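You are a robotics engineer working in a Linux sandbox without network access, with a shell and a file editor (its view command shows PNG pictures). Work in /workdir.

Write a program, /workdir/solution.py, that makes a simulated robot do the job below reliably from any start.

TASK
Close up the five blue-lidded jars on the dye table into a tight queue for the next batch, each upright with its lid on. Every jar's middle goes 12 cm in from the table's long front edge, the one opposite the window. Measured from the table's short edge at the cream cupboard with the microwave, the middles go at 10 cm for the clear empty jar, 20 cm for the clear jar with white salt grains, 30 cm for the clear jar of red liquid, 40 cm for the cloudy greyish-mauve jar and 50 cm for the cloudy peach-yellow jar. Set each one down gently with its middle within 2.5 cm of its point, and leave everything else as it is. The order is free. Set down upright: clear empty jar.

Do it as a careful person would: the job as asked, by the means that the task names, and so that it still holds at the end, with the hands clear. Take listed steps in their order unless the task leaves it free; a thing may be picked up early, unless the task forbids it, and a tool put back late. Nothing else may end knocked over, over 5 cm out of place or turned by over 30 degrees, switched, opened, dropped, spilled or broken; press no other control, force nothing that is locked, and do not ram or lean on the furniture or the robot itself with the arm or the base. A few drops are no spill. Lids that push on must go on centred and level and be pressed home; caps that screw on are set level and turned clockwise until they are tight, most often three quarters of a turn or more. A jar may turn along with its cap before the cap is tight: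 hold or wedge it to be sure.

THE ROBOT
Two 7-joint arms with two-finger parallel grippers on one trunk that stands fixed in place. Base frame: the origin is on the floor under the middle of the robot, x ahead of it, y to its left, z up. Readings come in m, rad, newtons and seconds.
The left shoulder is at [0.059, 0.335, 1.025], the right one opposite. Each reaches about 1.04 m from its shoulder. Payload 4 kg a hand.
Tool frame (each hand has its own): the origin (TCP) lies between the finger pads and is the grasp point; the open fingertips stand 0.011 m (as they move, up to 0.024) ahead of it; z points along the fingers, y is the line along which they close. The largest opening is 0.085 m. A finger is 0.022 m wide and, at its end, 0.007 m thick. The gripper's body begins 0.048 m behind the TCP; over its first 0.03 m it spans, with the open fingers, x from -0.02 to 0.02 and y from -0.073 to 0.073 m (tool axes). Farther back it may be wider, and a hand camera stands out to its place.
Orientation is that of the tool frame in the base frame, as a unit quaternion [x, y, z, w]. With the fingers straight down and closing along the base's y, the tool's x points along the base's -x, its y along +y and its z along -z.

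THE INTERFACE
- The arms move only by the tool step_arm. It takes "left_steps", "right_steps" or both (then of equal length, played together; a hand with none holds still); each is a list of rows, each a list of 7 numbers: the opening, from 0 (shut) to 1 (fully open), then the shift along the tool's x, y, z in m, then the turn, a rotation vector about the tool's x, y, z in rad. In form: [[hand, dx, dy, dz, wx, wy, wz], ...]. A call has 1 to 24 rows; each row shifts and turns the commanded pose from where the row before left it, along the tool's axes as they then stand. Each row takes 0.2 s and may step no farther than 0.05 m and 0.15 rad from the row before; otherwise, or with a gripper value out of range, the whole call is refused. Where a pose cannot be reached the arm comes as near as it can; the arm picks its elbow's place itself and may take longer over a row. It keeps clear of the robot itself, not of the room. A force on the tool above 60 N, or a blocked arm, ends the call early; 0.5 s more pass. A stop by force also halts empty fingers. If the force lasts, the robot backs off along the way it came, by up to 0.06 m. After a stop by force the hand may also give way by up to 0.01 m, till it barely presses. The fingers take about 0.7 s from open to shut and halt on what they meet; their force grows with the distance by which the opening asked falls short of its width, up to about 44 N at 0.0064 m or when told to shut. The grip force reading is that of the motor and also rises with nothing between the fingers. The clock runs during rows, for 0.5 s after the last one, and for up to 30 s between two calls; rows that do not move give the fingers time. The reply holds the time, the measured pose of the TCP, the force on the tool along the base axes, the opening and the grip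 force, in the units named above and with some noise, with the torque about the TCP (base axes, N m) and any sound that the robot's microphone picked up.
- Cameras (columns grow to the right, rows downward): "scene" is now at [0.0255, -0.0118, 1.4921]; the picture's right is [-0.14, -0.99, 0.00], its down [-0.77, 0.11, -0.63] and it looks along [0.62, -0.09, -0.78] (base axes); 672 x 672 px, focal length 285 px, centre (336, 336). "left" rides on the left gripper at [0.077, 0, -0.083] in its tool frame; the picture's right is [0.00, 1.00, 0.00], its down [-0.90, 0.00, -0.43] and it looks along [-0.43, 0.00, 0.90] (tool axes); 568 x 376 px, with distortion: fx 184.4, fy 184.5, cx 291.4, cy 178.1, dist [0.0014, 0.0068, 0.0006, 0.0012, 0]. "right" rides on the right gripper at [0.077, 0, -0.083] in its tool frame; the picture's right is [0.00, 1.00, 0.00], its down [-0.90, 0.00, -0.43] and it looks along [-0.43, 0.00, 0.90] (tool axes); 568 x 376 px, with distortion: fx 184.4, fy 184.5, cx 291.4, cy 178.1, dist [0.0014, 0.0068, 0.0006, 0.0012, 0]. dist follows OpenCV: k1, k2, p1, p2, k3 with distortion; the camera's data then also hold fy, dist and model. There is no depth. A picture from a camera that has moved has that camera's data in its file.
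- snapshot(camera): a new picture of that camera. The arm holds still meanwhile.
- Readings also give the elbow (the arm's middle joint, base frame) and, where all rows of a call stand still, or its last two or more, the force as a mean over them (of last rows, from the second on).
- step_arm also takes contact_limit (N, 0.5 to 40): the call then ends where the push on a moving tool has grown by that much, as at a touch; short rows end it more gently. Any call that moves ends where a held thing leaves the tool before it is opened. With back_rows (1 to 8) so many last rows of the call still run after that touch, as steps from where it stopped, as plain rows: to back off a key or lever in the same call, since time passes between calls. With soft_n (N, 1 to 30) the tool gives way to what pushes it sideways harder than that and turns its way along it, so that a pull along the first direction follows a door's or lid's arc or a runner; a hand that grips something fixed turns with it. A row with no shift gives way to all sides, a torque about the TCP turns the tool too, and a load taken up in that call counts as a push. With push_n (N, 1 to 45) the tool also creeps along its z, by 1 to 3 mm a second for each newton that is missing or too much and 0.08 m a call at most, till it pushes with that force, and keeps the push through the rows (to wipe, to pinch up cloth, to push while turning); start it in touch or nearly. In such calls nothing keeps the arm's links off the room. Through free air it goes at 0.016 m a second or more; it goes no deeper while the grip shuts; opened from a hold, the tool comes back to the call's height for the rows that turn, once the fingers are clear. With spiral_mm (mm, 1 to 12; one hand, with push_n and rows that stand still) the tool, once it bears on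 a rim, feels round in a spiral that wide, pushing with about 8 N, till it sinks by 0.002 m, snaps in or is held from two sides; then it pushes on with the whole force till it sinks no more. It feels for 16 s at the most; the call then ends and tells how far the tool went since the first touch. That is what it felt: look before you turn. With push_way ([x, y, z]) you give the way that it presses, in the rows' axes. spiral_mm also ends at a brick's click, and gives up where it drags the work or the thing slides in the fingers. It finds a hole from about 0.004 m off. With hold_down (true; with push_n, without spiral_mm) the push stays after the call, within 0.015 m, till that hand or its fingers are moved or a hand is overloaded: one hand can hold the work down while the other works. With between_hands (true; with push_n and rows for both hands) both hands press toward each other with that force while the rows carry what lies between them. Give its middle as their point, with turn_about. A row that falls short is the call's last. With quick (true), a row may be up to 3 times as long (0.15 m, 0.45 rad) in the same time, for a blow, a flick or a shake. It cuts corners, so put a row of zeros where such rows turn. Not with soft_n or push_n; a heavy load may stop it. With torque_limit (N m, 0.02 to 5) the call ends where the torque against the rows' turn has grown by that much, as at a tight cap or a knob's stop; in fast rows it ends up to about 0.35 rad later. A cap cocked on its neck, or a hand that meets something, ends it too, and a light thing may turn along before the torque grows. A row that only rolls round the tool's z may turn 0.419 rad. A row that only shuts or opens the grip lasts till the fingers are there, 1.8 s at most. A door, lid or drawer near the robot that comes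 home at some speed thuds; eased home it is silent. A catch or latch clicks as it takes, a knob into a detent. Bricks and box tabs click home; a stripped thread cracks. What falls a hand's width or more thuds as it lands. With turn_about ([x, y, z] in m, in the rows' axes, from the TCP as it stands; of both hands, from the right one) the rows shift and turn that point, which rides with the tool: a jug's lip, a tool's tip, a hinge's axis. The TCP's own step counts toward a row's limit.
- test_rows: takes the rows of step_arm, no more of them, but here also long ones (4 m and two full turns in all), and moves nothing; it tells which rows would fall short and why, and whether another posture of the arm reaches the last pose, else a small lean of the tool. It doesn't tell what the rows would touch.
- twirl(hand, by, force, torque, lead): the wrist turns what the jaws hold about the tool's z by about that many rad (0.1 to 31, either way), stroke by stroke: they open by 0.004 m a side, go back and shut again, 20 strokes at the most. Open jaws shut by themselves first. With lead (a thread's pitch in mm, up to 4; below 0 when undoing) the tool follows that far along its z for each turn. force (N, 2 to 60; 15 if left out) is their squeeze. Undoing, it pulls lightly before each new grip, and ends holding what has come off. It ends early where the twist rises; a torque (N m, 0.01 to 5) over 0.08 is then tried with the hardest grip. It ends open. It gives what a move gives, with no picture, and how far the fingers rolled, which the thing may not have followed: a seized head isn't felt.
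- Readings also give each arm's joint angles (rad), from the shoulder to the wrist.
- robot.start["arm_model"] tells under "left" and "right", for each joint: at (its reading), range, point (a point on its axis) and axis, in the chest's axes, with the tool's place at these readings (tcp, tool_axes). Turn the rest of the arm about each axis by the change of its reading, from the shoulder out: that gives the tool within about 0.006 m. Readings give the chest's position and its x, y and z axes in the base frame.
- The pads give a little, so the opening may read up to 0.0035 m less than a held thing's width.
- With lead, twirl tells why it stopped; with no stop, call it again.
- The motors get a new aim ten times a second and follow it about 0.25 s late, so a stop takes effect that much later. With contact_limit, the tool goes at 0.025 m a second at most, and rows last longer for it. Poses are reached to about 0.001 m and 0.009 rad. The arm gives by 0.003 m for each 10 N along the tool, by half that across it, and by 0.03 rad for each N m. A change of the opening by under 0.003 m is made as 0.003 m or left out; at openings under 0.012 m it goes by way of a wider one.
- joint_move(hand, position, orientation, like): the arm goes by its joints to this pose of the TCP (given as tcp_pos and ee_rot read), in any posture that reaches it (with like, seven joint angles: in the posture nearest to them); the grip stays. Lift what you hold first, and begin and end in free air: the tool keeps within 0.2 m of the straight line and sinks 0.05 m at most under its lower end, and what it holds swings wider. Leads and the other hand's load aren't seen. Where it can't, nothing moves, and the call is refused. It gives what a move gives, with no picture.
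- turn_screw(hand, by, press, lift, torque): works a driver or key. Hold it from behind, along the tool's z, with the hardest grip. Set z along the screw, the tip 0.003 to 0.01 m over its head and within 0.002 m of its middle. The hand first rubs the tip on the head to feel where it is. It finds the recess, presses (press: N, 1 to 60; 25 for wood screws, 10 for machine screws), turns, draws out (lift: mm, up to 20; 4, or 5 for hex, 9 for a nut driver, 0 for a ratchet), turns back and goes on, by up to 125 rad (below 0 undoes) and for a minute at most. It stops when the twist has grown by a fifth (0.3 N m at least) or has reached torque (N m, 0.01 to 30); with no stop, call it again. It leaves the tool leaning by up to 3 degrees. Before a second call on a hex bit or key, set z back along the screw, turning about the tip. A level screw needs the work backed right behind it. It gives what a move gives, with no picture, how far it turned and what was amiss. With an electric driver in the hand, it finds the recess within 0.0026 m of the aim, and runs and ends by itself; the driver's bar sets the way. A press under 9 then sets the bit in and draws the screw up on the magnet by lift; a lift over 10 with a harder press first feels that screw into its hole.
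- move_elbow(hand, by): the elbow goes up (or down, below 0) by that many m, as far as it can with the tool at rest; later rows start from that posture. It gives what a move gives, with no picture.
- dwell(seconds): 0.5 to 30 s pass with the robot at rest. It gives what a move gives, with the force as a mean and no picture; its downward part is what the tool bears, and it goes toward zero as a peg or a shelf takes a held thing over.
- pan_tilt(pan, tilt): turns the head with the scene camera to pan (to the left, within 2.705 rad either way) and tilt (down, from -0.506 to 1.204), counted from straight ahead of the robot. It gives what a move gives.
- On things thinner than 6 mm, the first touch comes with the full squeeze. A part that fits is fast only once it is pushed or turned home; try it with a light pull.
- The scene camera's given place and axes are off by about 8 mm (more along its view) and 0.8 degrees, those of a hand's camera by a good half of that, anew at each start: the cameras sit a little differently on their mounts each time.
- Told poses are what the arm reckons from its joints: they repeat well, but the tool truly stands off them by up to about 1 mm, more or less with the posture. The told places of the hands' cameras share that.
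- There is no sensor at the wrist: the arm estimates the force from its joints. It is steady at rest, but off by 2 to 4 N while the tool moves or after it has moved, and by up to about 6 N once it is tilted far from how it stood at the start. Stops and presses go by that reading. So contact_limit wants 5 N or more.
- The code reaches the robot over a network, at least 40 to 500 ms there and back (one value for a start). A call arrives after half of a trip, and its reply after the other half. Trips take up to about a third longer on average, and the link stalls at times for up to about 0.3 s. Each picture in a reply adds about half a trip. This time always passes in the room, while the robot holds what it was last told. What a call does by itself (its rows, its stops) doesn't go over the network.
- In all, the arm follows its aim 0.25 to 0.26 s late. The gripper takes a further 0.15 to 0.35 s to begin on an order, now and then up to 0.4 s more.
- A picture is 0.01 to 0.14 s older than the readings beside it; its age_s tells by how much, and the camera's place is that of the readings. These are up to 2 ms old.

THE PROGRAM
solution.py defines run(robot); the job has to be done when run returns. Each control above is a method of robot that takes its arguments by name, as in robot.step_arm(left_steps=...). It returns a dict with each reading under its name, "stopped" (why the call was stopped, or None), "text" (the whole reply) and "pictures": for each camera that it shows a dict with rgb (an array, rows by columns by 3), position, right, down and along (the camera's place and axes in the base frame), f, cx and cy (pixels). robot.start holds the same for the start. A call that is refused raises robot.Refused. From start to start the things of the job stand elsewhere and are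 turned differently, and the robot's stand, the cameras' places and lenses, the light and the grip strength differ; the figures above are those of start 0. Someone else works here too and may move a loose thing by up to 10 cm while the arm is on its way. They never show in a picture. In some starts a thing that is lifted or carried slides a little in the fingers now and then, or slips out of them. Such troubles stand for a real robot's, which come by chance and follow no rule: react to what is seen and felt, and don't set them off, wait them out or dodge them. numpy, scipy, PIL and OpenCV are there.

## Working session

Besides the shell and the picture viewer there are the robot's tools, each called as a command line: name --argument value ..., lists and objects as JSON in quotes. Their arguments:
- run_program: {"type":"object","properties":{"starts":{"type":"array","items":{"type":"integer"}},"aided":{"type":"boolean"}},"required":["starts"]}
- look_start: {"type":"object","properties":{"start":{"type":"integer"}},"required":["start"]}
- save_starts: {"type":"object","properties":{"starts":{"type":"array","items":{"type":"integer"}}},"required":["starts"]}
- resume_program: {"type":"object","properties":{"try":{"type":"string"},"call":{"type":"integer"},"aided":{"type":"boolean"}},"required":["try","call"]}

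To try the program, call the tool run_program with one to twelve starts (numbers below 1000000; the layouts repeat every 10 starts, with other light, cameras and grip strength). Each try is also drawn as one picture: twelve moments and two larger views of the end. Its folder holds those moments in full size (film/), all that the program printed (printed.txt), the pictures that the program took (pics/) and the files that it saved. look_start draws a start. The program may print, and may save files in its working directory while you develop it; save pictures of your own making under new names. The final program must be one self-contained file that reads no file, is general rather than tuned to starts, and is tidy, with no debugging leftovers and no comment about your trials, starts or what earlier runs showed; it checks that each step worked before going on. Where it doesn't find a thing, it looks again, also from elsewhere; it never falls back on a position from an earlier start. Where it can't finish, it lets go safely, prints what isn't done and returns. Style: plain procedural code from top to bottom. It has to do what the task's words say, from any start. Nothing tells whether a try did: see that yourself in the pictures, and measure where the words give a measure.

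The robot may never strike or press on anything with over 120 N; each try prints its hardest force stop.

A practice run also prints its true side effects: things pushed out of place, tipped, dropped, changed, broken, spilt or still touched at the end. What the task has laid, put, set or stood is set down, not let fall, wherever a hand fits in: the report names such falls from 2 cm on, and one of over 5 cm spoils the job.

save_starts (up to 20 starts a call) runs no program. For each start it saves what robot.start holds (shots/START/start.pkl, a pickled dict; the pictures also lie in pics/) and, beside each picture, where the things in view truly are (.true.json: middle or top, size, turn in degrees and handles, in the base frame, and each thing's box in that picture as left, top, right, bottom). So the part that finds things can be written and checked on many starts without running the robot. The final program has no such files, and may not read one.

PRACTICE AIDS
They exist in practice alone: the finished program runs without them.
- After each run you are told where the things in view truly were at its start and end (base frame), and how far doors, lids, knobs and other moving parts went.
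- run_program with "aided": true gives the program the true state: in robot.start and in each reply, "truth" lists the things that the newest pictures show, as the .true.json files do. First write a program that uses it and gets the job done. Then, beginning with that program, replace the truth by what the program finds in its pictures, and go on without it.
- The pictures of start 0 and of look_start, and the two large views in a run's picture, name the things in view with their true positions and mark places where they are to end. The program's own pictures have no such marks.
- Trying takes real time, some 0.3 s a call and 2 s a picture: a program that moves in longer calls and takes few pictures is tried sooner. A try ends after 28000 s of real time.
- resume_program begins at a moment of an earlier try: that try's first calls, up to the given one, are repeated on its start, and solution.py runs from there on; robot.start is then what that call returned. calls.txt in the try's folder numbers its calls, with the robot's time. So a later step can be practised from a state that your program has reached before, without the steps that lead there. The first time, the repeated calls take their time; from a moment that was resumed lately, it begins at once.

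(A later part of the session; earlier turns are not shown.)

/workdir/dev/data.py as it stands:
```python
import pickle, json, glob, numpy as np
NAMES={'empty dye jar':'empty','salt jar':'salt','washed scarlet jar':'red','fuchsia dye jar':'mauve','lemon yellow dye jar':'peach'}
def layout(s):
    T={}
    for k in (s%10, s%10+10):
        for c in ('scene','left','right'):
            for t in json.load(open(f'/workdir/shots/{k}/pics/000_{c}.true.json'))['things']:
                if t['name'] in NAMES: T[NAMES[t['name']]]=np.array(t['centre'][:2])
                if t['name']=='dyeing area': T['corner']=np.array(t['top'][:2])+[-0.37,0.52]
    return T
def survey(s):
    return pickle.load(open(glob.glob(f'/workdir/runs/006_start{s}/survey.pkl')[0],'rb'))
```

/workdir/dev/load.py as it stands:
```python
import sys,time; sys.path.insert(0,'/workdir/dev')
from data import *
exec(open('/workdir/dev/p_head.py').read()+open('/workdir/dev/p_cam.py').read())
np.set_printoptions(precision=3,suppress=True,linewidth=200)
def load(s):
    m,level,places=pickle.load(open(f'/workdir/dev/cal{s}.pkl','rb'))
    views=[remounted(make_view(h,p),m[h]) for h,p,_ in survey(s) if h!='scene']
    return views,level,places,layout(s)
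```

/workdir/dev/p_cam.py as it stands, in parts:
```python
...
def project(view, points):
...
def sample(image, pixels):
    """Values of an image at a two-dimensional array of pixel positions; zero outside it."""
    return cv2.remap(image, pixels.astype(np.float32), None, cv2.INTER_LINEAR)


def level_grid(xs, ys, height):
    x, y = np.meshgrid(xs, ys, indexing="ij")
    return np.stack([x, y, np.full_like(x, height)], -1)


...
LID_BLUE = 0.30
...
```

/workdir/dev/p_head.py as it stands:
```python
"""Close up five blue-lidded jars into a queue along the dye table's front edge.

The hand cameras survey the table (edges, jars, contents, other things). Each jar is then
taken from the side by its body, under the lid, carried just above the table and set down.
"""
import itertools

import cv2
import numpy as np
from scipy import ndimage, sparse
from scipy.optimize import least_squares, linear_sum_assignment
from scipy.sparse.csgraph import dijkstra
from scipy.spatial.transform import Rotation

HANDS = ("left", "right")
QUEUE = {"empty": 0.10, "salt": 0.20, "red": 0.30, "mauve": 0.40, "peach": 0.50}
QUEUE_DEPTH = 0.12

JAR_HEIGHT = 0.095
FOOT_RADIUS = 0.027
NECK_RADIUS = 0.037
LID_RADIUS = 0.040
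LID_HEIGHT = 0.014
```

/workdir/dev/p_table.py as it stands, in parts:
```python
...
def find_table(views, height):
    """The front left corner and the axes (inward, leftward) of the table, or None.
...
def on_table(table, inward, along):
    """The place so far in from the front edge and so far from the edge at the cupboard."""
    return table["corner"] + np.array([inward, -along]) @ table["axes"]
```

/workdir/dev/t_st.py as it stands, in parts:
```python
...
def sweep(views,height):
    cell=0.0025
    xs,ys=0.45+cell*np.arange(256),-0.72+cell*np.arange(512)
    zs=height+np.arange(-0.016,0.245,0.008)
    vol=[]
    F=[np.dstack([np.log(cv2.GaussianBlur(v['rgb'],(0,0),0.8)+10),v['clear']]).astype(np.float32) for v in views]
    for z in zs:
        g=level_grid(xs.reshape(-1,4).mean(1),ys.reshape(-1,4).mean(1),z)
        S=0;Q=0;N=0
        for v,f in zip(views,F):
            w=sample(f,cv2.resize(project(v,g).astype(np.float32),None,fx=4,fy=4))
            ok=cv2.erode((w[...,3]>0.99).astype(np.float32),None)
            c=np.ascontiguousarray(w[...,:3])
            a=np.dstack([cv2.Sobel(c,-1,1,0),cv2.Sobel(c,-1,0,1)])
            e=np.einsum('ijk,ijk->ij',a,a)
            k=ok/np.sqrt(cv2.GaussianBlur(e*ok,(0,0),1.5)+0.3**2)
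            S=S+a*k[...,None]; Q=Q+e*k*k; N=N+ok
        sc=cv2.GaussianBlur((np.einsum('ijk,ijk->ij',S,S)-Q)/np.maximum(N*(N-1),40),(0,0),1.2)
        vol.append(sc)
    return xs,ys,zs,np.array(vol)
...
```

```bash
cd /workdir; cat > dev/p_kind.py <<'EOF'


# ---------------------------------------------------------------- what is in the jars

# Red over green and green over blue, as logarithms, through the side of each jar.
TINTS = {"empty": (0.03, -0.09), "salt": (0.02, -0.09), "red": (0.37, -0.13),
         "mauve": (0.12, -0.14), "peach": (0.19, 0.10)}
GRAIN_OF_SALT = -4.75


def hidden(view, points, places, height):
    """Which points lie behind the hand, a lid or the body of a jar at one of these places."""
    pixels = project(view, points)[None]
    hide = (sample(view["clear"], pixels)[0] < 0.99) | (sample(view["blue"], pixels)[0] > LID_BLUE)
    for z in height + np.linspace(0.02, JAR_HEIGHT, 6):
        share = (z - points[:, 2:]) / (view["position"][2] - points[:, 2:])
        crossing = (points + share * (view["position"] - points))[:, :2]
        for place in places:
            hide |= np.linalg.norm(crossing - place, axis=1) < LID_RADIUS + 0.003
    return hide


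def contents(views, place, others, height):
    """Tint and graininess at the bottom of the jar at `place`; NaN for what no view shows."""
    spots = level_grid(*[np.linspace(-0.02, 0.02, 21)] * 2, 0).reshape(-1, 3)
    spots = spots[np.linalg.norm(spots, axis=1) <= 0.02] + np.r_[place, height + 0.004]
    tints, grains = [], []
    for view in views:
        shown = ~hidden(view, spots, others, height)
        if shown.mean() < 0.5 or np.linalg.norm(spots[0] - view["position"]) > 0.62:
            continue
        pixels = project(view, spots[shown])[None]
        tints.append(-np.diff(np.log(np.median(sample(view["rgb"], pixels)[0], 0) + 10)))
        smooth = np.log(cv2.GaussianBlur(view["rgb"], (0, 0), 0.8) + 10)
        label = (smooth[..., 0] - smooth[..., 2] > 0.12) | (smooth[..., 0] > np.log(220))
        bare = sample(cv2.dilate(label.astype(np.float32), np.ones((5, 5))), pixels) == 0
        if bare.sum() > 0.3 * len(spots):
            bright = smooth.mean(2)
            detail = sample(bright - cv2.medianBlur(bright, 5), pixels)[bare]
            grains.append(np.log(np.abs(detail).mean() + 1e-4))
    tint = np.median(tints, 0) if tints else np.full(2, np.nan)
    return tint, np.percentile(grains, 15) if grains else np.nan


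def name_jars(views, places, height, known):
    """Give each place a kind. Returns the jars and the kinds that are in doubt.

    A jar that still stands where a known one stood keeps that one's kind.
    """
    kinds = list(QUEUE)
    cost = np.zeros((len(places), len(kinds)))
    for i, place in enumerate(places):
        tint, grain = contents(views, place, np.delete(places, i, 0), height)
        DEBUG("contents", place, tint, grain)
        for k, kind in enumerate(kinds):
            cost[i, k] = np.nan_to_num(np.linalg.norm(tint - TINTS[kind]) / 0.05, nan=2)
            if kind in ("empty", "salt"):
                grainy = np.nan_to_num(np.clip(2 * (grain - GRAIN_OF_SALT), -1.5, 1.5))
                cost[i, k] += -grainy if kind == "salt" else grainy
            if kind in known and np.linalg.norm(known[kind] - place) < 0.01:
                cost[i, k] -= 10
    rows, columns = linear_sum_assignment(cost)
    doubtful = []
    for i, k in zip(rows, columns):
        barred = cost.copy()
        barred[i, k] = 1e3
        if barred[linear_sum_assignment(barred)].sum() - cost[rows, columns].sum() < 1.5:
            doubtful.append(kinds[k])
    return {kinds[k]: places[i] for i, k in zip(rows, columns)}, doubtful
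EOF
cat > dev/p_things.py <<'EOF'


# ---------------------------------------------------------------- other things on the table

ROOM_ORIGIN = np.array([0.15, -0.95, 0.0])
ROOM_VOXEL = 0.005
ROOM_SHAPE = (210, 360, 70)


def agreement(views, images, xs, ys, z):
    """How well the views' edges coincide on the level plane at height z (0 to about 1)."""
    coarse = level_grid(xs.reshape(-1, 4).mean(1), ys.reshape(-1, 4).mean(1), z)
    total, squares, count = 0, 0, 0
    for view, image in zip(views, images):
        flat = sample(image, cv2.resize(project(view, coarse).astype(np.float32), None, fx=4, fy=4))
        seen = cv2.erode((flat[..., 3] > 0.99).astype(np.float32), None)
        colour = np.ascontiguousarray(flat[..., :3])
        edges = np.dstack([cv2.Sobel(colour, -1, 1, 0), cv2.Sobel(colour, -1, 0, 1)])
        energy = np.einsum("ijk,ijk->ij", edges, edges)
        gain = seen / np.sqrt(cv2.GaussianBlur(energy * seen, (0, 0), 1.5) + 0.09)
        total, squares, count = total + edges * gain[..., None], squares + energy * gain ** 2, count + seen
    pairs = np.einsum("ijk,ijk->ij", total, total) - squares
    return cv2.GaussianBlur(pairs / np.maximum(count * (count - 1), 40), (0, 0), 1.2)


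def standing_points(views, table):
    """Points on whatever stands above the table top, by stereo over all views, with their scores."""
    cell = 0.0025
    xs = table["corner"][0] - 0.06 + cell * np.arange(256)
    ys = table["corner"][1] - 1.05 + cell * np.arange(512)
    zs = table["height"] + np.arange(-0.016, 0.245, 0.008)
    images = [np.dstack([np.log(cv2.GaussianBlur(view["rgb"], (0, 0), 0.8) + 10), view["clear"]])
              for view in views]
    volume = np.array([agreement(views, images, xs, ys, z) for z in zs])
    k, i, j = np.nonzero(volume > 0.3)
    points, score = np.column_stack([xs[i], ys[j], zs[k]]), volume[k, i, j]

    # A real point is the best match along its line of sight in most of the views.
    wins, seen = np.zeros(len(score)), np.zeros(len(score))
    for view in views:
        column, row = np.round(project(view, points)).astype(int).T
        best = np.zeros_like(view["clear"])
        shown = (row >= 0) & (row < best.shape[0]) & (column >= 0) & (column < best.shape[1])
        shown[shown] = view["clear"][row[shown], column[shown]] > 0
        at = row[shown], column[shown]
        np.maximum.at(best, at, score[shown])
        wins[shown] += score[shown] > 0.8 * cv2.dilate(best, None)[at]
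        seen += shown
    inward = (points[:, :2] - table["corner"]) @ table["axes"][0]
    real = (wins > 0.6 * seen) & (points[:, 2] > table["height"] + 0.035) & (inward > 0.045)
    return points[real] - [0, 0, table["height"]], score[real]


def free_room(points, places):
    """Distance to the nearest thing that is not a jar, for each voxel over the table."""
    for place in places:
        near = np.linalg.norm(points[:, :2] - place, axis=1) < LID_RADIUS + 0.012
        points = points[~(near & (points[:, 2] < JAR_HEIGHT + 0.04))]
    tops = np.zeros(ROOM_SHAPE[:2], np.float32)
    i, j = np.clip(np.round((points - ROOM_ORIGIN) / ROOM_VOXEL).astype(int)[:, :2], 0,
                   np.subtract(tops.shape, 1)).T
    np.maximum.at(tops, (i, j), points[:, 2])
    # A bottle shows mainly by its nozzle and cap, which are slimmer than its body.
    wider = cv2.dilate(np.where(tops > 0.19, tops, 0), cv2.getStructuringElement(cv2.MORPH_ELLIPSE, (9, 9)))
    tops = np.maximum(tops, wider)
    solid = (ROOM_VOXEL * np.arange(ROOM_SHAPE[2]) <= tops[..., None]) & (tops[..., None] > 0)
    if not solid.any():
        return np.ones(ROOM_SHAPE, np.float32)
    return (ndimage.distance_transform_edt(~solid) * ROOM_VOXEL).astype(np.float32)
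EOF
cat > dev/p_plan.py <<'EOF'


# ---------------------------------------------------------------- the hand's shape and reach

PITCH = np.radians(25)
GRASP_HEIGHT = 0.058
GRASP_SHORT = 0.008
ENTRY = 0.045
CARRY_LIFT = 0.012
WRIST_BEHIND = 0.31


def tool_axes(yaw, pitch=PITCH):
    """The tool's axes with the fingers heading `yaw`, dipped by `pitch`, the camera on top."""
    z = np.array([np.cos(yaw) * np.cos(pitch), np.sin(yaw) * np.cos(pitch), -np.sin(pitch)])
    y = np.array([np.sin(yaw), -np.cos(yaw), 0.0])
    return np.column_stack([np.cross(y, z), y, z])


def grasp_pose(stance, height, back=0.0, up=0.0):
    """The tool's pose for a stance (x and y of the jar, yaw of the hand), drawn back and raised."""
    x, y, yaw = stance
    axes = tool_axes(yaw)
    position = [x - GRASP_SHORT * np.cos(yaw), y - GRASP_SHORT * np.sin(yaw), height + GRASP_HEIGHT + up]
    return position - back * axes[:, 2], axes


def hand_spheres(opening, back, up):
    """Spheres (x, y, z, radius) that fill the hand, for a jar at the origin and no yaw."""
    half, ahead = opening / 2, 0.28 * (0.085 - opening)
    spheres = [(0, 0, z, 0.041) for z in np.arange(-0.095, -0.26, -0.025)]
    spheres += [(0, 0, -0.28, 0.05), (0, 0, -WRIST_BEHIND, 0.058), (0.085, 0, -0.1, 0.025)]
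    for side in (-1, 1):
        spheres.append((0.06, side * 0.03, -0.15, 0.025))
        for edge in (-1, 1):
            spheres += [(edge * 0.005, side * (half + 0.006), z + ahead, 0.007) for z in (0.004, -0.01, -0.024)]
            spheres += [(edge * 0.008, side * (half + 0.021), z + ahead, 0.01) for z in (-0.044, -0.058)]
            spheres += [(edge * 0.008, side * (0.04 + half / 2), z, 0.01) for z in (-0.072, -0.088)]
    spheres = np.array(spheres)
    position, axes = grasp_pose((0, 0, 0), 0, back, up)
    return np.column_stack([position + spheres[:, :3] @ axes.T, spheres[:, 3]])


CARRYING = np.vstack([hand_spheres(0.0675, 0, CARRY_LIFT / 2),
                      (0, 0, 0.09, LID_RADIUS), (0, 0, 0.04, 0.033)])
REACHING_IN = np.vstack([hand_spheres(0.085, back, 0) for back in np.linspace(0, ENTRY, 5)]
                        + [hand_spheres(0.085, ENTRY, up) for up in np.arange(0.012, 0.16, 0.012)])


def sphere_centres(spheres, stances):
    x, y, yaw = np.asarray(stances, np.float32).T[:, :, None]
    ahead, aside = spheres[:, :2].astype(np.float32).T
    cos, sin = np.cos(yaw), np.sin(yaw)
    return x + ahead * cos - aside * sin, y + ahead * sin + aside * cos


def gap_to_things(room, spheres, stances):
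    x, y = sphere_centres(spheres, stances)
    index = [(c - o) / ROOM_VOXEL for c, o in zip((x, y, np.broadcast_to(spheres[:, 2], x.shape)), ROOM_ORIGIN)]
    return (ndimage.map_coordinates(room, index, order=1, mode="nearest") - spheres[:, 3]).min(1)


def gap_to_jar(place, spheres, stances):
    x, y = sphere_centres(spheres, stances)
    out = np.hypot(x - np.float32(place[0]), y - np.float32(place[1]))
    z, radius = spheres[:, 2:].astype(np.float32).T
    neck = JAR_HEIGHT - LID_HEIGHT
    off_lid = np.maximum(np.maximum(z - JAR_HEIGHT, neck - z), 0)
    to_lid = np.hypot(np.maximum(out - LID_RADIUS, 0), off_lid)
    to_wall = np.where(z < neck, out - FOOT_RADIUS - (NECK_RADIUS - FOOT_RADIUS) * z / neck, 1)
    return (np.minimum(to_lid, to_wall) - radius).min(1)


def gap_to_reach(world, hand, stances):
    """How far the wrist is from the ends of its reach, scaled to weigh like a gap."""
    position, axes = grasp_pose((0, 0, 0), world["table"]["height"])
    wrist = position - WRIST_BEHIND * axes[:, 2]
    x, y = (c[:, 0] for c in sphere_centres(wrist[None], stances))
    shoulder = world["shoulders"][hand]
    span = np.sqrt((x - shoulder[0]) ** 2 + (y - shoulder[1]) ** 2 + (wrist[2] - shoulder[2]) ** 2)
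    across = y * np.sign(shoulder[1]) + 0.2
    return np.min([span - 0.275, 0.7 - span, x - 0.24, across], 0) / 3


def gap(world, hand, spheres, stances, others):
    gaps = [gap_to_things(world["room"], spheres, stances), gap_to_reach(world, hand, stances)]
    return np.min(gaps + [gap_to_jar(place, spheres, stances) for place in others], 0)


def tightness(gaps, least):
    """A cost that grows as a gap closes and is infinite under the least one allowed."""
    return np.where(gaps < least, np.inf, (np.maximum(0.025 - gaps, 0) / 0.01) ** 2)


# ---------------------------------------------------------------- planning

STEP = 0.01
YAWS = np.radians(np.arange(-75, 76, 15))
AT_GOAL = 0.012


def stance_grid(world):
    """All stances over the table's front part, the links between them and their fixed gaps."""
    table = world["table"]
    inward, along, yaw = np.meshgrid(np.arange(3, 50) * STEP, np.arange(3, 100) * STEP, YAWS, indexing="ij")
    places = table["corner"] + np.column_stack([inward.ravel(), -along.ravel()]) @ table["axes"]
    stances = np.column_stack([places, yaw.ravel()])
    number = np.pad(np.arange(len(stances)).reshape(yaw.shape), 1, mode="edge")
    moves = [(i, j, 0) for i in (-1, 0, 1) for j in (-1, 0, 1) if i or j] + [(0, 0, -1), (0, 0, 1)]
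    links = np.stack([np.roll(number, move, (0, 1, 2))[1:-1, 1:-1, 1:-1].ravel() for move in moves], 1)
    over_table = np.minimum(inward, along).ravel() - 0.02
    things = np.minimum(gap_to_things(world["room"], CARRYING, stances), over_table)
    return {"stances": stances, "links": links.astype(np.int32),
            "lengths": STEP * np.linalg.norm(np.multiply(moves, [1, 1, 2]), axis=1), "jar gaps": {},
            "gaps": {hand: np.minimum(things, gap_to_reach(world, hand, stances)) for hand in HANDS}}


def docks(world, hand, place, others, least):
    """The grid's stances round a place, and what it costs to reach in or draw back at each."""
    stances = world["grid"]["stances"]
    nodes = np.nonzero(np.linalg.norm(stances[:, :2] - place, axis=1) < 0.95 * STEP)[0]
    exact = np.column_stack([np.tile(place, (len(nodes), 1)), stances[nodes, 2]])
    cost = 0.08 * tightness(gap(world, hand, REACHING_IN, exact, others), least) + 0.04 * exact[:, 2] ** 2
    return nodes, cost + 3 * np.linalg.norm(stances[nodes, :2] - place, axis=1)


def plan_carry(world, hand, start, end, others, least):
    """The cheapest way to take a jar from start to end among the others: (cost, stances) or None."""
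    grid = world["grid"]
    if any(np.linalg.norm(end - place) < 2 * LID_RADIUS + least for place in others):
        return None
    sources, entering = docks(world, hand, start, others, least)
    targets, leaving = docks(world, hand, end, others, least)
    if not (np.isfinite(entering).any() and np.isfinite(leaving).any()):
        return None
    gaps = grid["gaps"][hand]
    for place in others:
        key = tuple(np.round(place, 3))
        if key not in grid["jar gaps"]:
            grid["jar gaps"][key] = gap_to_jar(place, CARRYING, grid["stances"]).astype(np.float32)
        gaps = np.minimum(gaps, grid["jar gaps"][key])
    toll = 0.5 + tightness(gaps, least)
    count, degree = grid["links"].shape
    graph = sparse.csr_matrix((
        np.r_[(toll[grid["links"]] * grid["lengths"]).ravel(), entering + STEP * toll[sources]],
        np.r_[grid["links"].ravel(), sources],
        np.r_[np.arange(count + 1) * degree, count * degree + len(sources)]), (count + 1, count + 1))
    costs, previous = dijkstra(graph, indices=count, return_predecessors=True, limit=20)
    totals = costs[targets] + leaving
    if not np.isfinite(totals.min()):
        return None
    nodes = [targets[totals.argmin()]]
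    while previous[nodes[-1]] != count:
        nodes.append(previous[nodes[-1]])
    path = grid["stances"][nodes[::-1]]
    path = np.vstack([np.r_[start, path[0, 2]], path, np.r_[end, path[-1, 2]]])
    path[1:-1] = ndimage.gaussian_filter1d(path, 1.2, axis=0, mode="nearest")[1:-1]
    if gap(world, hand, CARRYING, path, others).min() < least - 0.003:
        return None
    return totals.min(), path


def parking_places(world, jars):
    """A few free places, well away from the queue and from the jars, to put a jar aside."""
    stances = world["grid"]["stances"]
    places = stances[:, :2]
    room = np.maximum(*world["grid"]["gaps"].values())
    taken = np.array(list(jars.values()) + list(world["goals"].values()))
    apart = np.linalg.norm(places[:, None] - taken, axis=2).min(1)
    score = np.where(room > 0.025, np.minimum(apart, 0.2), 0) - 0.2 * (places - taken[-1]) @ world["table"]["axes"][0]
    score[(apart < 0.1) | (room < 0.025)] = -np.inf
    chosen = []
    while len(chosen) < 5 and np.isfinite(score.max()):
        chosen.append(places[score.argmax()])
        score[np.linalg.norm(places - chosen[-1], axis=1) < 0.12] = -np.inf
    return chosen


def misplaced(world, jars):
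    return [kind for kind, place in jars.items() if np.linalg.norm(place - world["goals"][kind]) > AT_GOAL]


def plan_moves(world, least, budget):
    """Search for the moves that bring every jar to its goal, putting some aside first if need be.

    Returns the moves (kind, hand, stances) and whether they do the whole job.
    """
    ticket = itertools.count()
    queue = [(0.0, next(ticket), 0.0, world["jars"], [], None)]
    parking = parking_places(world, world["jars"])
    expanded, best = set(), (len(misplaced(world, world["jars"])), [])
    while queue and budget > 0:
        _, _, cost, jars, moves, untried = heapq.heappop(queue)
        if untried is not None:
            kind, end = untried
            others = [place for other, place in jars.items() if other != kind]
            after = dict(jars, **{kind: end})
            for hand in HANDS:
                if not moves and (kind, hand) in world["barred"]:
                    continue
                carry = plan_carry(world, hand, jars[kind], end, others, least)
                if carry is not None:
                    total = cost + 1 + carry[0]
                    heapq.heappush(queue, (total + 1.5 * len(misplaced(world, after)), next(ticket),
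                                           total, after, moves + [(kind, hand, carry[1])], None))
                    budget -= 1
            budget -= 0.2
            continue
        todo = misplaced(world, jars)
        arrangement = tuple(np.round(list(jars.values()), 3).ravel())
        if not todo:
            return moves, True
        if arrangement in expanded:
            continue
        expanded.add(arrangement)
        if len(todo) < best[0]:
            best = len(todo), moves
        for kind in jars:
            ends = [] if any(move[0] == kind for move in moves) else list(parking)
            for end in ends + [world["goals"][kind]] * (kind in todo):
                left = len(misplaced(world, dict(jars, **{kind: end})))
                heapq.heappush(queue, (cost + 1.3 + 1.5 * left, next(ticket), cost, jars, moves, (kind, end)))
    return best[1], False


def next_move(world):
    """The first move of a plan with room to spare, or else of a tighter or a partial one."""
    for least in (0.004, 0.0):
        moves, whole = plan_moves(world, least, 400)
        DEBUG("plan", least, whole, [(k, h, np.round(p[0], 3).tolist(), np.round(p[-1], 3).tolist()) for k, h, p in moves])
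        if whole:
            break
    return moves[0] if moves else None
EOF
sed -i 's/^import itertools/import heapq\nimport itertools/' dev/p_head.py
cat > dev/t_plan.py <<'EOF'
exec(open('/workdir/dev/load.py').read())
for f in ('table','kind','things','plan'): exec(open(f'/workdir/dev/p_{f}.py').read())
import os
def DEBUG(*a): pass
def make_world(s):
    fn=f'/tmp/world{s}.pkl'
    if not os.path.exists(fn):
        views,level,places,T=load(s)
        table=find_table(views,level-JAR_HEIGHT)
        jars,doubt=name_jars(views,places,table['height'],{})
        print(s,'ok' if all(np.linalg.norm(jars[k]-T[k])<0.01 for k in QUEUE) else 'WRONG',doubt)
        pts,sc=standing_points(views,table)
        pickle.dump((table,jars,pts,sc),open(fn,'wb'))
    table,jars,pts,sc=pickle.load(open(fn,'rb'))
    w={'table':table,'jars':jars,'barred':set(),'shoulders':{'left':np.array([0.059,0.335,1.025]),'right':np.array([0.059,-0.335,1.025])}}
    w['goals']={k:on_table(table,QUEUE_DEPTH,a) for k,a in QUEUE.items()}
    w['room']=free_room(pts[sc>0.46],list(jars.values()))
    w['grid']=stance_grid(w)
    return w
def show(w,moves):
    jars=dict(w['jars']); out=[]
    for k,h,p in moves:
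        o=[v for kk,v in jars.items() if kk!=k]
        out.append(f"{k[0].upper()}{h[0]} {np.degrees(p[0,2]):.0f}>{np.degrees(p[-1,2]):.0f} g{gap(w,h,REACHING_IN,p[:1],o)[0]*1000:.0f}/{gap(w,h,CARRYING,p,o).min()*1000:.0f}/{gap(w,h,REACHING_IN,p[-1:],o)[0]*1000:.0f} L{np.linalg.norm(np.diff(p[:,:2],axis=0),axis=1).sum():.2f}"+('' if np.linalg.norm(p[-1,:2]-w['goals'][k])<0.001 else ' PARK'))
        jars[k]=p[-1,:2]
    return ' | '.join(out)
if __name__=='__main__':
  for s in range(20,30):
    t=time.time(); w=make_world(s); t1=time.time()
    moves,whole=plan_moves(w,0.004,400)
    print(s,whole,round(t1-t,1),round(time.time()-t1,1),show(w,moves))
EOF
python3 dev/t_plan.py
```

```text
20 ok []
20 True 10.4 1.1 Ml -15>-15 g27/31/44 L0.12 | Rl -30>-30 g58/20/23 L0.17 | Pr 30>30 g23/20/23 L0.13 | Sl -75>-30 g7/10/23 L0.36 | El -30>-30 g50/20/23 L0.19
21 ok []
21 True 7.0 1.1 Rl 0>0 g40/25/25 L0.19 | Mr -30>45 g36/20/24 L0.24 | Pr -45>45 g29/19/23 L0.29 | Sl -60>-45 g9/9/23 L0.46 | El -30>-45 g30/20/27 L0.19
22 ok []
22 True 9.1 1.9 Mr 0>0 g37/37/41 L0.17 | Rl -30>-30 g25/20/23 L0.17 | El -30>-30 g64/32/32 L0.17 | Sl -15>0 g22/10/8 L0.59 | Pr -30>30 g38/20/23 L0.23
23 ok []
23 True 10.2 1.1 Ml -15>-15 g32/35/60 L0.10 | Pr 30>30 g41/20/23 L0.12 | Rl 15>-30 g28/20/23 L0.21 | Sl -60>-30 g4/4/23 L0.34 | El -30>-30 g38/20/23 L0.19
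24 ok []
24 True 9.3 1.0 Ml -15>-15 g35/32/44 L0.11 | Rl -30>-30 g53/20/23 L0.15 | Pr 30>30 g30/20/23 L0.12 | Sl -60>-30 g8/14/23 L0.33 | El -30>-30 g62/20/23 L0.14
25 ok []
25 True 8.1 0.7 Ml -15>-15 g32/37/44 L0.16 | Pr 30>30 g32/20/23 L0.17 | Rl -15>-30 g36/20/23 L0.21 | Sl -30>-30 g14/12/23 L0.42 | El -30>-30 g26/20/23 L0.21
26 ok []
26 True 9.8 0.9 Rl 0>0 g60/41/41 L0.14 | Mr 15>30 g24/20/23 L0.17 | Pr -30>30 g32/20/23 L0.22 | Sl -60>-30 g6/8/23 L0.46 | El -30>-30 g50/20/23 L0.15
27 ok []
27 False 9.4 18.8 Rl 0>0 g64/41/41 L0.15 | Mr -15>30 g33/20/23 L0.12 | Sr 15>0 g20/10/8 L0.56 | Pr 30>30 g31/14/23 L0.22
28 ok []
28 True 10.3 0.8 Sl -45>-30 g22/22/25 L0.35 | Rr 30>30 g24/20/23 L0.15 | Mr 30>30 g30/20/23 L0.15 | El -30>-30 g59/20/23 L0.18 | Pr -30>30 g30/20/23 L0.23
29 ok []
29 True 9.7 1.0 Rl 0>0 g45/40/40 L0.18 | Mr 30>30 g27/20/23 L0.10 | Pr 30>30 g28/20/23 L0.18 | Sl -45>-30 g9/15/23 L0.38 | El -30>-30 g60/20/23 L0.16
```

```bash
cd /workdir; ls; ls dev runs; cat dev/p_head.py dev/p_cam.py
```

```text
dev
pics
runs
shots
solution.py
start0
dev:
base.py
cal20.pkl
cal21.pkl
cal22.pkl
cal23.pkl
cal24.pkl
cal25.pkl
cal26.pkl
cal27.pkl
cal28.pkl
cal29.pkl
data.py
geo.py
load.py
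mont.py
p_cam.py
p_head.py
p_kind.py
p_plan.py
p_table.py
p_things.py
t_edge.py
t_edge0.py
t_edge1.py
t_kind.py
t_kind2.py
t_lid.py
t_ortho.py
t_plan.py
t_st.py
t_st2.py

runs:
002_start0
003_start0
004_start1
005_start1
006_start20
006_start21
006_start22
006_start23
006_start24
006_start25
006_start26
006_start27
006_start28
006_start29
007_start1
"""Close up five blue-lidded jars into a queue along the dye table's front edge.

The hand cameras survey the table (edges, jars, contents, other things). Each jar is then
taken from the side by its body, under the lid, carried just above the table and set down.
"""
import heapq
import itertools

import cv2
import numpy as np
from scipy import ndimage, sparse
from scipy.optimize import least_squares, linear_sum_assignment
from scipy.sparse.csgraph import dijkstra
from scipy.spatial.transform import Rotation

HANDS = ("left", "right")
QUEUE = {"empty": 0.10, "salt": 0.20, "red": 0.30, "mauve": 0.40, "peach": 0.50}
QUEUE_DEPTH = 0.12

JAR_HEIGHT = 0.095
FOOT_RADIUS = 0.027
NECK_RADIUS = 0.037
LID_RADIUS = 0.040
LID_HEIGHT = 0.014


# ---------------------------------------------------------------- cameras

# Where the hand's own fingers and palm stand in its camera's picture.
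FINGERS_IN_PICTURE = np.array([
    (-10, 380), (-10, 335), (95, 250), (140, 240), (200, 188), (245, 188), (245, 245), (215, 288),
    (367, 288), (337, 245), (337, 188), (382, 188), (442, 240), (487, 250), (592, 335), (592, 380)])
BARE_PALM = (slice(330, 370), slice(250, 330))


def make_view(camera, picture):
    """A picture with its camera, its colours balanced on the grey palm."""
    rgb = picture["rgb"].astype(np.float32)
    clear = np.ones(rgb.shape[:2], np.uint8)
    cv2.fillPoly(clear, [FINGERS_IN_PICTURE], 0)
    grey = rgb[BARE_PALM].mean((0, 1)) + 5
    rgb *= np.clip(grey.mean() / grey, 0.8, 1.25)
    smooth = cv2.GaussianBlur(rgb, (0, 0), 0.7)
    excess = smooth[..., 2] - smooth[..., :2].max(2)
    axes = np.column_stack([picture["right"], picture["down"], picture["along"]])
    return {
        "camera": camera, "rgb": rgb, "clear": clear.astype(np.float32),
        "excess": excess, "blue": excess / (smooth[..., 2] + 15),
        "position": np.array(picture["position"], float),
        "axes": Rotation.from_matrix(axes).as_matrix(),
        "focal": np.array([picture["f"], picture.get("fy", picture["f"])]),
        "centre": np.array([picture["cx"], picture["cy"]]),
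        "dist": np.array(picture.get("dist", np.zeros(5)), float)}


def remounted(view, mount):
    """The view with its camera shifted and turned on the mount, in the camera's own axes."""
    return dict(view, position=view["position"] + view["axes"] @ mount[:3],
                axes=view["axes"] @ Rotation.from_rotvec(mount[3:]).as_matrix())


def project(view, points):
    local = (np.asarray(points) - view["position"]) @ view["axes"]
    depth = np.maximum(local[..., 2], 1e-3)
    x, y = np.clip(local[..., 0] / depth, -3, 3), np.clip(local[..., 1] / depth, -3, 3)
    k1, k2, p1, p2, k3 = view["dist"]
    r2 = x * x + y * y
    radial = 1 + r2 * (k1 + r2 * (k2 + r2 * k3))
    bent = np.stack([x * radial + 2 * p1 * x * y + p2 * (r2 + 2 * x * x),
                     y * radial + 2 * p2 * x * y + p1 * (r2 + 2 * y * y)], -1)
    return bent * view["focal"] + view["centre"]


def sample(image, pixels):
    """Values of an image at a two-dimensional array of pixel positions; zero outside it."""
    return cv2.remap(image, pixels.astype(np.float32), None, cv2.INTER_LINEAR)


def level_grid(xs, ys, height):
    x, y = np.meshgrid(xs, ys, indexing="ij")
    return np.stack([x, y, np.full_like(x, height)], -1)


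# ---------------------------------------------------------------- lids

LID_BLUE = 0.30


def lid_rim(view, top, reach):
    """Edge points of the lid whose top's middle is near `top`, searched within `reach` pixels.

    Returns, for each: its offset from the top's middle, its pixel and the edge's normal.
    """
    angle = np.linspace(0, 2 * np.pi, 60, endpoint=False)
    outward = np.column_stack([np.cos(angle), np.sin(angle), np.zeros_like(angle)])
    offset = LID_RADIUS * outward
    facing = np.sum((view["position"] - top - offset) * outward, 1) > 0
    offset[facing, 2] = -LID_HEIGHT
    pixel = project(view, top + offset)
    tangent = project(view, top + offset + 1e-3 * np.cross([0, 0, 1], outward)) - pixel
    normal = tangent[:, ::-1] * [-1, 1] / (np.linalg.norm(tangent, axis=1, keepdims=True) + 1e-9)
    steps = np.arange(-reach - 3, reach + 3.1, 0.5)
    line = pixel[:, None] + steps[:, None] * normal[:, None]
    excess, blue = sample(view["excess"], line), sample(view["blue"], line)
    inside = sample(np.ones_like(view["clear"]), line) > 0.99
    fall = excess[:, 5:-7] - excess[:, 7:-5]
    fall *= (blue[:, :-12] > LID_BLUE) & (blue[:, 12:] < LID_BLUE) & inside[:, :-12] & inside[:, 12:]
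    best = np.clip(fall.argmax(1), 2, fall.shape[1] - 3)[:, None] + np.arange(-2, 3)
    weight = np.maximum(np.take_along_axis(fall, best, 1), 0) + 1e-6
    shift = (steps[6:-6][best] * weight).sum(1) / weight.sum(1)
    found = fall.max(1) > 6
    return offset[found], (pixel + shift[:, None] * normal)[found], normal[found]


def rim_misfit(view, top, rim):
    offset, pixel, normal = rim
    return np.sum((project(view, top + offset) - pixel) * normal, 1)


def fit_lid(view, top, free_height=False):
    """Fit a level lid to the picture. Returns its top's middle and its edge points, or None."""
    top = np.array(top, float)
    free = 3 if free_height else 2
    size = LID_RADIUS * view["focal"][0] / np.linalg.norm(top - view["position"])
    for reach in (0.35 * size, 0.15 * size, 2):
        rim = lid_rim(view, top, max(2, round(reach)))
        if len(rim[0]) < 20:
            return None
        top[:free] = least_squares(
            lambda p: rim_misfit(view, np.r_[p, top[free:]], rim), top[:free],
            loss="cauchy", f_scale=max(0.7, 0.15 * reach), x_scale=0.001).x
    good = np.abs(rim_misfit(view, top, rim)) < 1 + 0.04 * size
    if good.sum() < 27:
        return None
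    return top, tuple(part[good] for part in rim)


def find_lids(view, level):
    """All lids in the picture whose tops lie at about this height."""
    step = 0.003
    x, y = view["position"][:2]
    xs, ys = np.arange(x - 0.4, x + 0.6, step), np.arange(y - 0.6, y + 0.6, step)
    grid = level_grid(xs, ys, level - LID_HEIGHT / 2)
    blue = sample(view["blue"], project(view, grid)) > LID_BLUE
    blue &= np.linalg.norm(grid - view["position"], axis=2) < 4 * (view["position"][2] - level)
    room = cv2.distanceTransform(blue.astype(np.uint8), cv2.DIST_L2, 5) * step
    lids = []
    while room.max() > 0.55 * LID_RADIUS:
        peak = grid[np.unravel_index(room.argmax(), room.shape)]
        room[np.linalg.norm(grid - peak, axis=2) < 1.3 * LID_RADIUS] = 0
        lid = fit_lid(view, [peak[0], peak[1], level], free_height=True)
        if lid is None or abs(lid[0][2] - level) > 0.015 + 0.06 * (view["position"][2] - level):
            continue
        ray = lid[0] - view["position"]
        top = view["position"] + ray * (level - view["position"][2]) / ray[2]
        if all(np.linalg.norm(top - other["top"]) > 1.5 * LID_RADIUS for other in lids):
            lids.append({"top": top, "rim": lid[1]})
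    return lids


def rough_lid_level(views):
    """Height of the lids, from the size of the whole blue discs in overhead pictures."""
    heights = []
    for view in views:
        blue = (view["blue"] > LID_BLUE).astype(np.uint8)
        for outline in cv2.findContours(blue, cv2.RETR_EXTERNAL, cv2.CHAIN_APPROX_NONE)[0]:
            if cv2.contourArea(outline) < 300:
                continue
            middle, widths, _ = cv2.fitEllipse(outline)
            ray = view["axes"] @ np.r_[(middle - view["centre"]) / view["focal"], 1]
            guess = view["position"] + ray * 2 * LID_RADIUS * view["focal"][0] / (min(widths) + 1)
            lid = fit_lid(view, guess, free_height=True)
            if lid is not None and len(lid[1][0]) > 45:
                heights.append(lid[0][2])
    return np.median(heights) if heights else None


def group_sightings(views, level):
    """Sightings (index of the view, lid) grouped by lid, the most often seen first."""
    left = [(i, lid) for i, view in enumerate(views) for lid in find_lids(view, level)]
    groups = []
    while left:
        tops = np.array([lid["top"] for _, lid in left])
        near = np.linalg.norm(tops[:, None] - tops, axis=2) < 0.03
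        members = near[near.sum(1).argmax()]
        groups.append([s for s, member in zip(left, members) if member])
        left = [s for s, member in zip(left, members) if not member]
    return [group for group in groups if len(group) >= 2]


def calibrate(views, groups, level):
    """Fit the lids' places, their height and both cameras' mounts to all sightings at once."""
    def misfit(p):
        mounts = dict(zip(HANDS, p[:12].reshape(2, 6)))
        swell = dict(zip(HANDS, p[12:14]))
        moved = [remounted(view, mounts[view["camera"]]) for view in views]
        parts = [p[:12] / np.tile([0.004] * 3 + [0.008] * 3, 2), p[12:14] / 0.2]
        for group, place in zip(groups, p[15:].reshape(-1, 2)):
            for i, lid in group:
                error = rim_misfit(moved[i], np.r_[place, p[14]], lid["rim"])
                parts.append(error + swell[views[i]["camera"]])
        return np.concatenate(parts)

    places = [np.median([lid["top"][:2] for _, lid in group], 0) for group in groups]
    start = np.r_[np.zeros(14), level, np.ravel(places)]
    p = least_squares(misfit, start, loss="soft_l1", f_scale=0.7, x_scale="jac", max_nfev=30).x
    return dict(zip(HANDS, p[:12].reshape(2, 6))), p[14], p[15:].reshape(-1, 2)
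```

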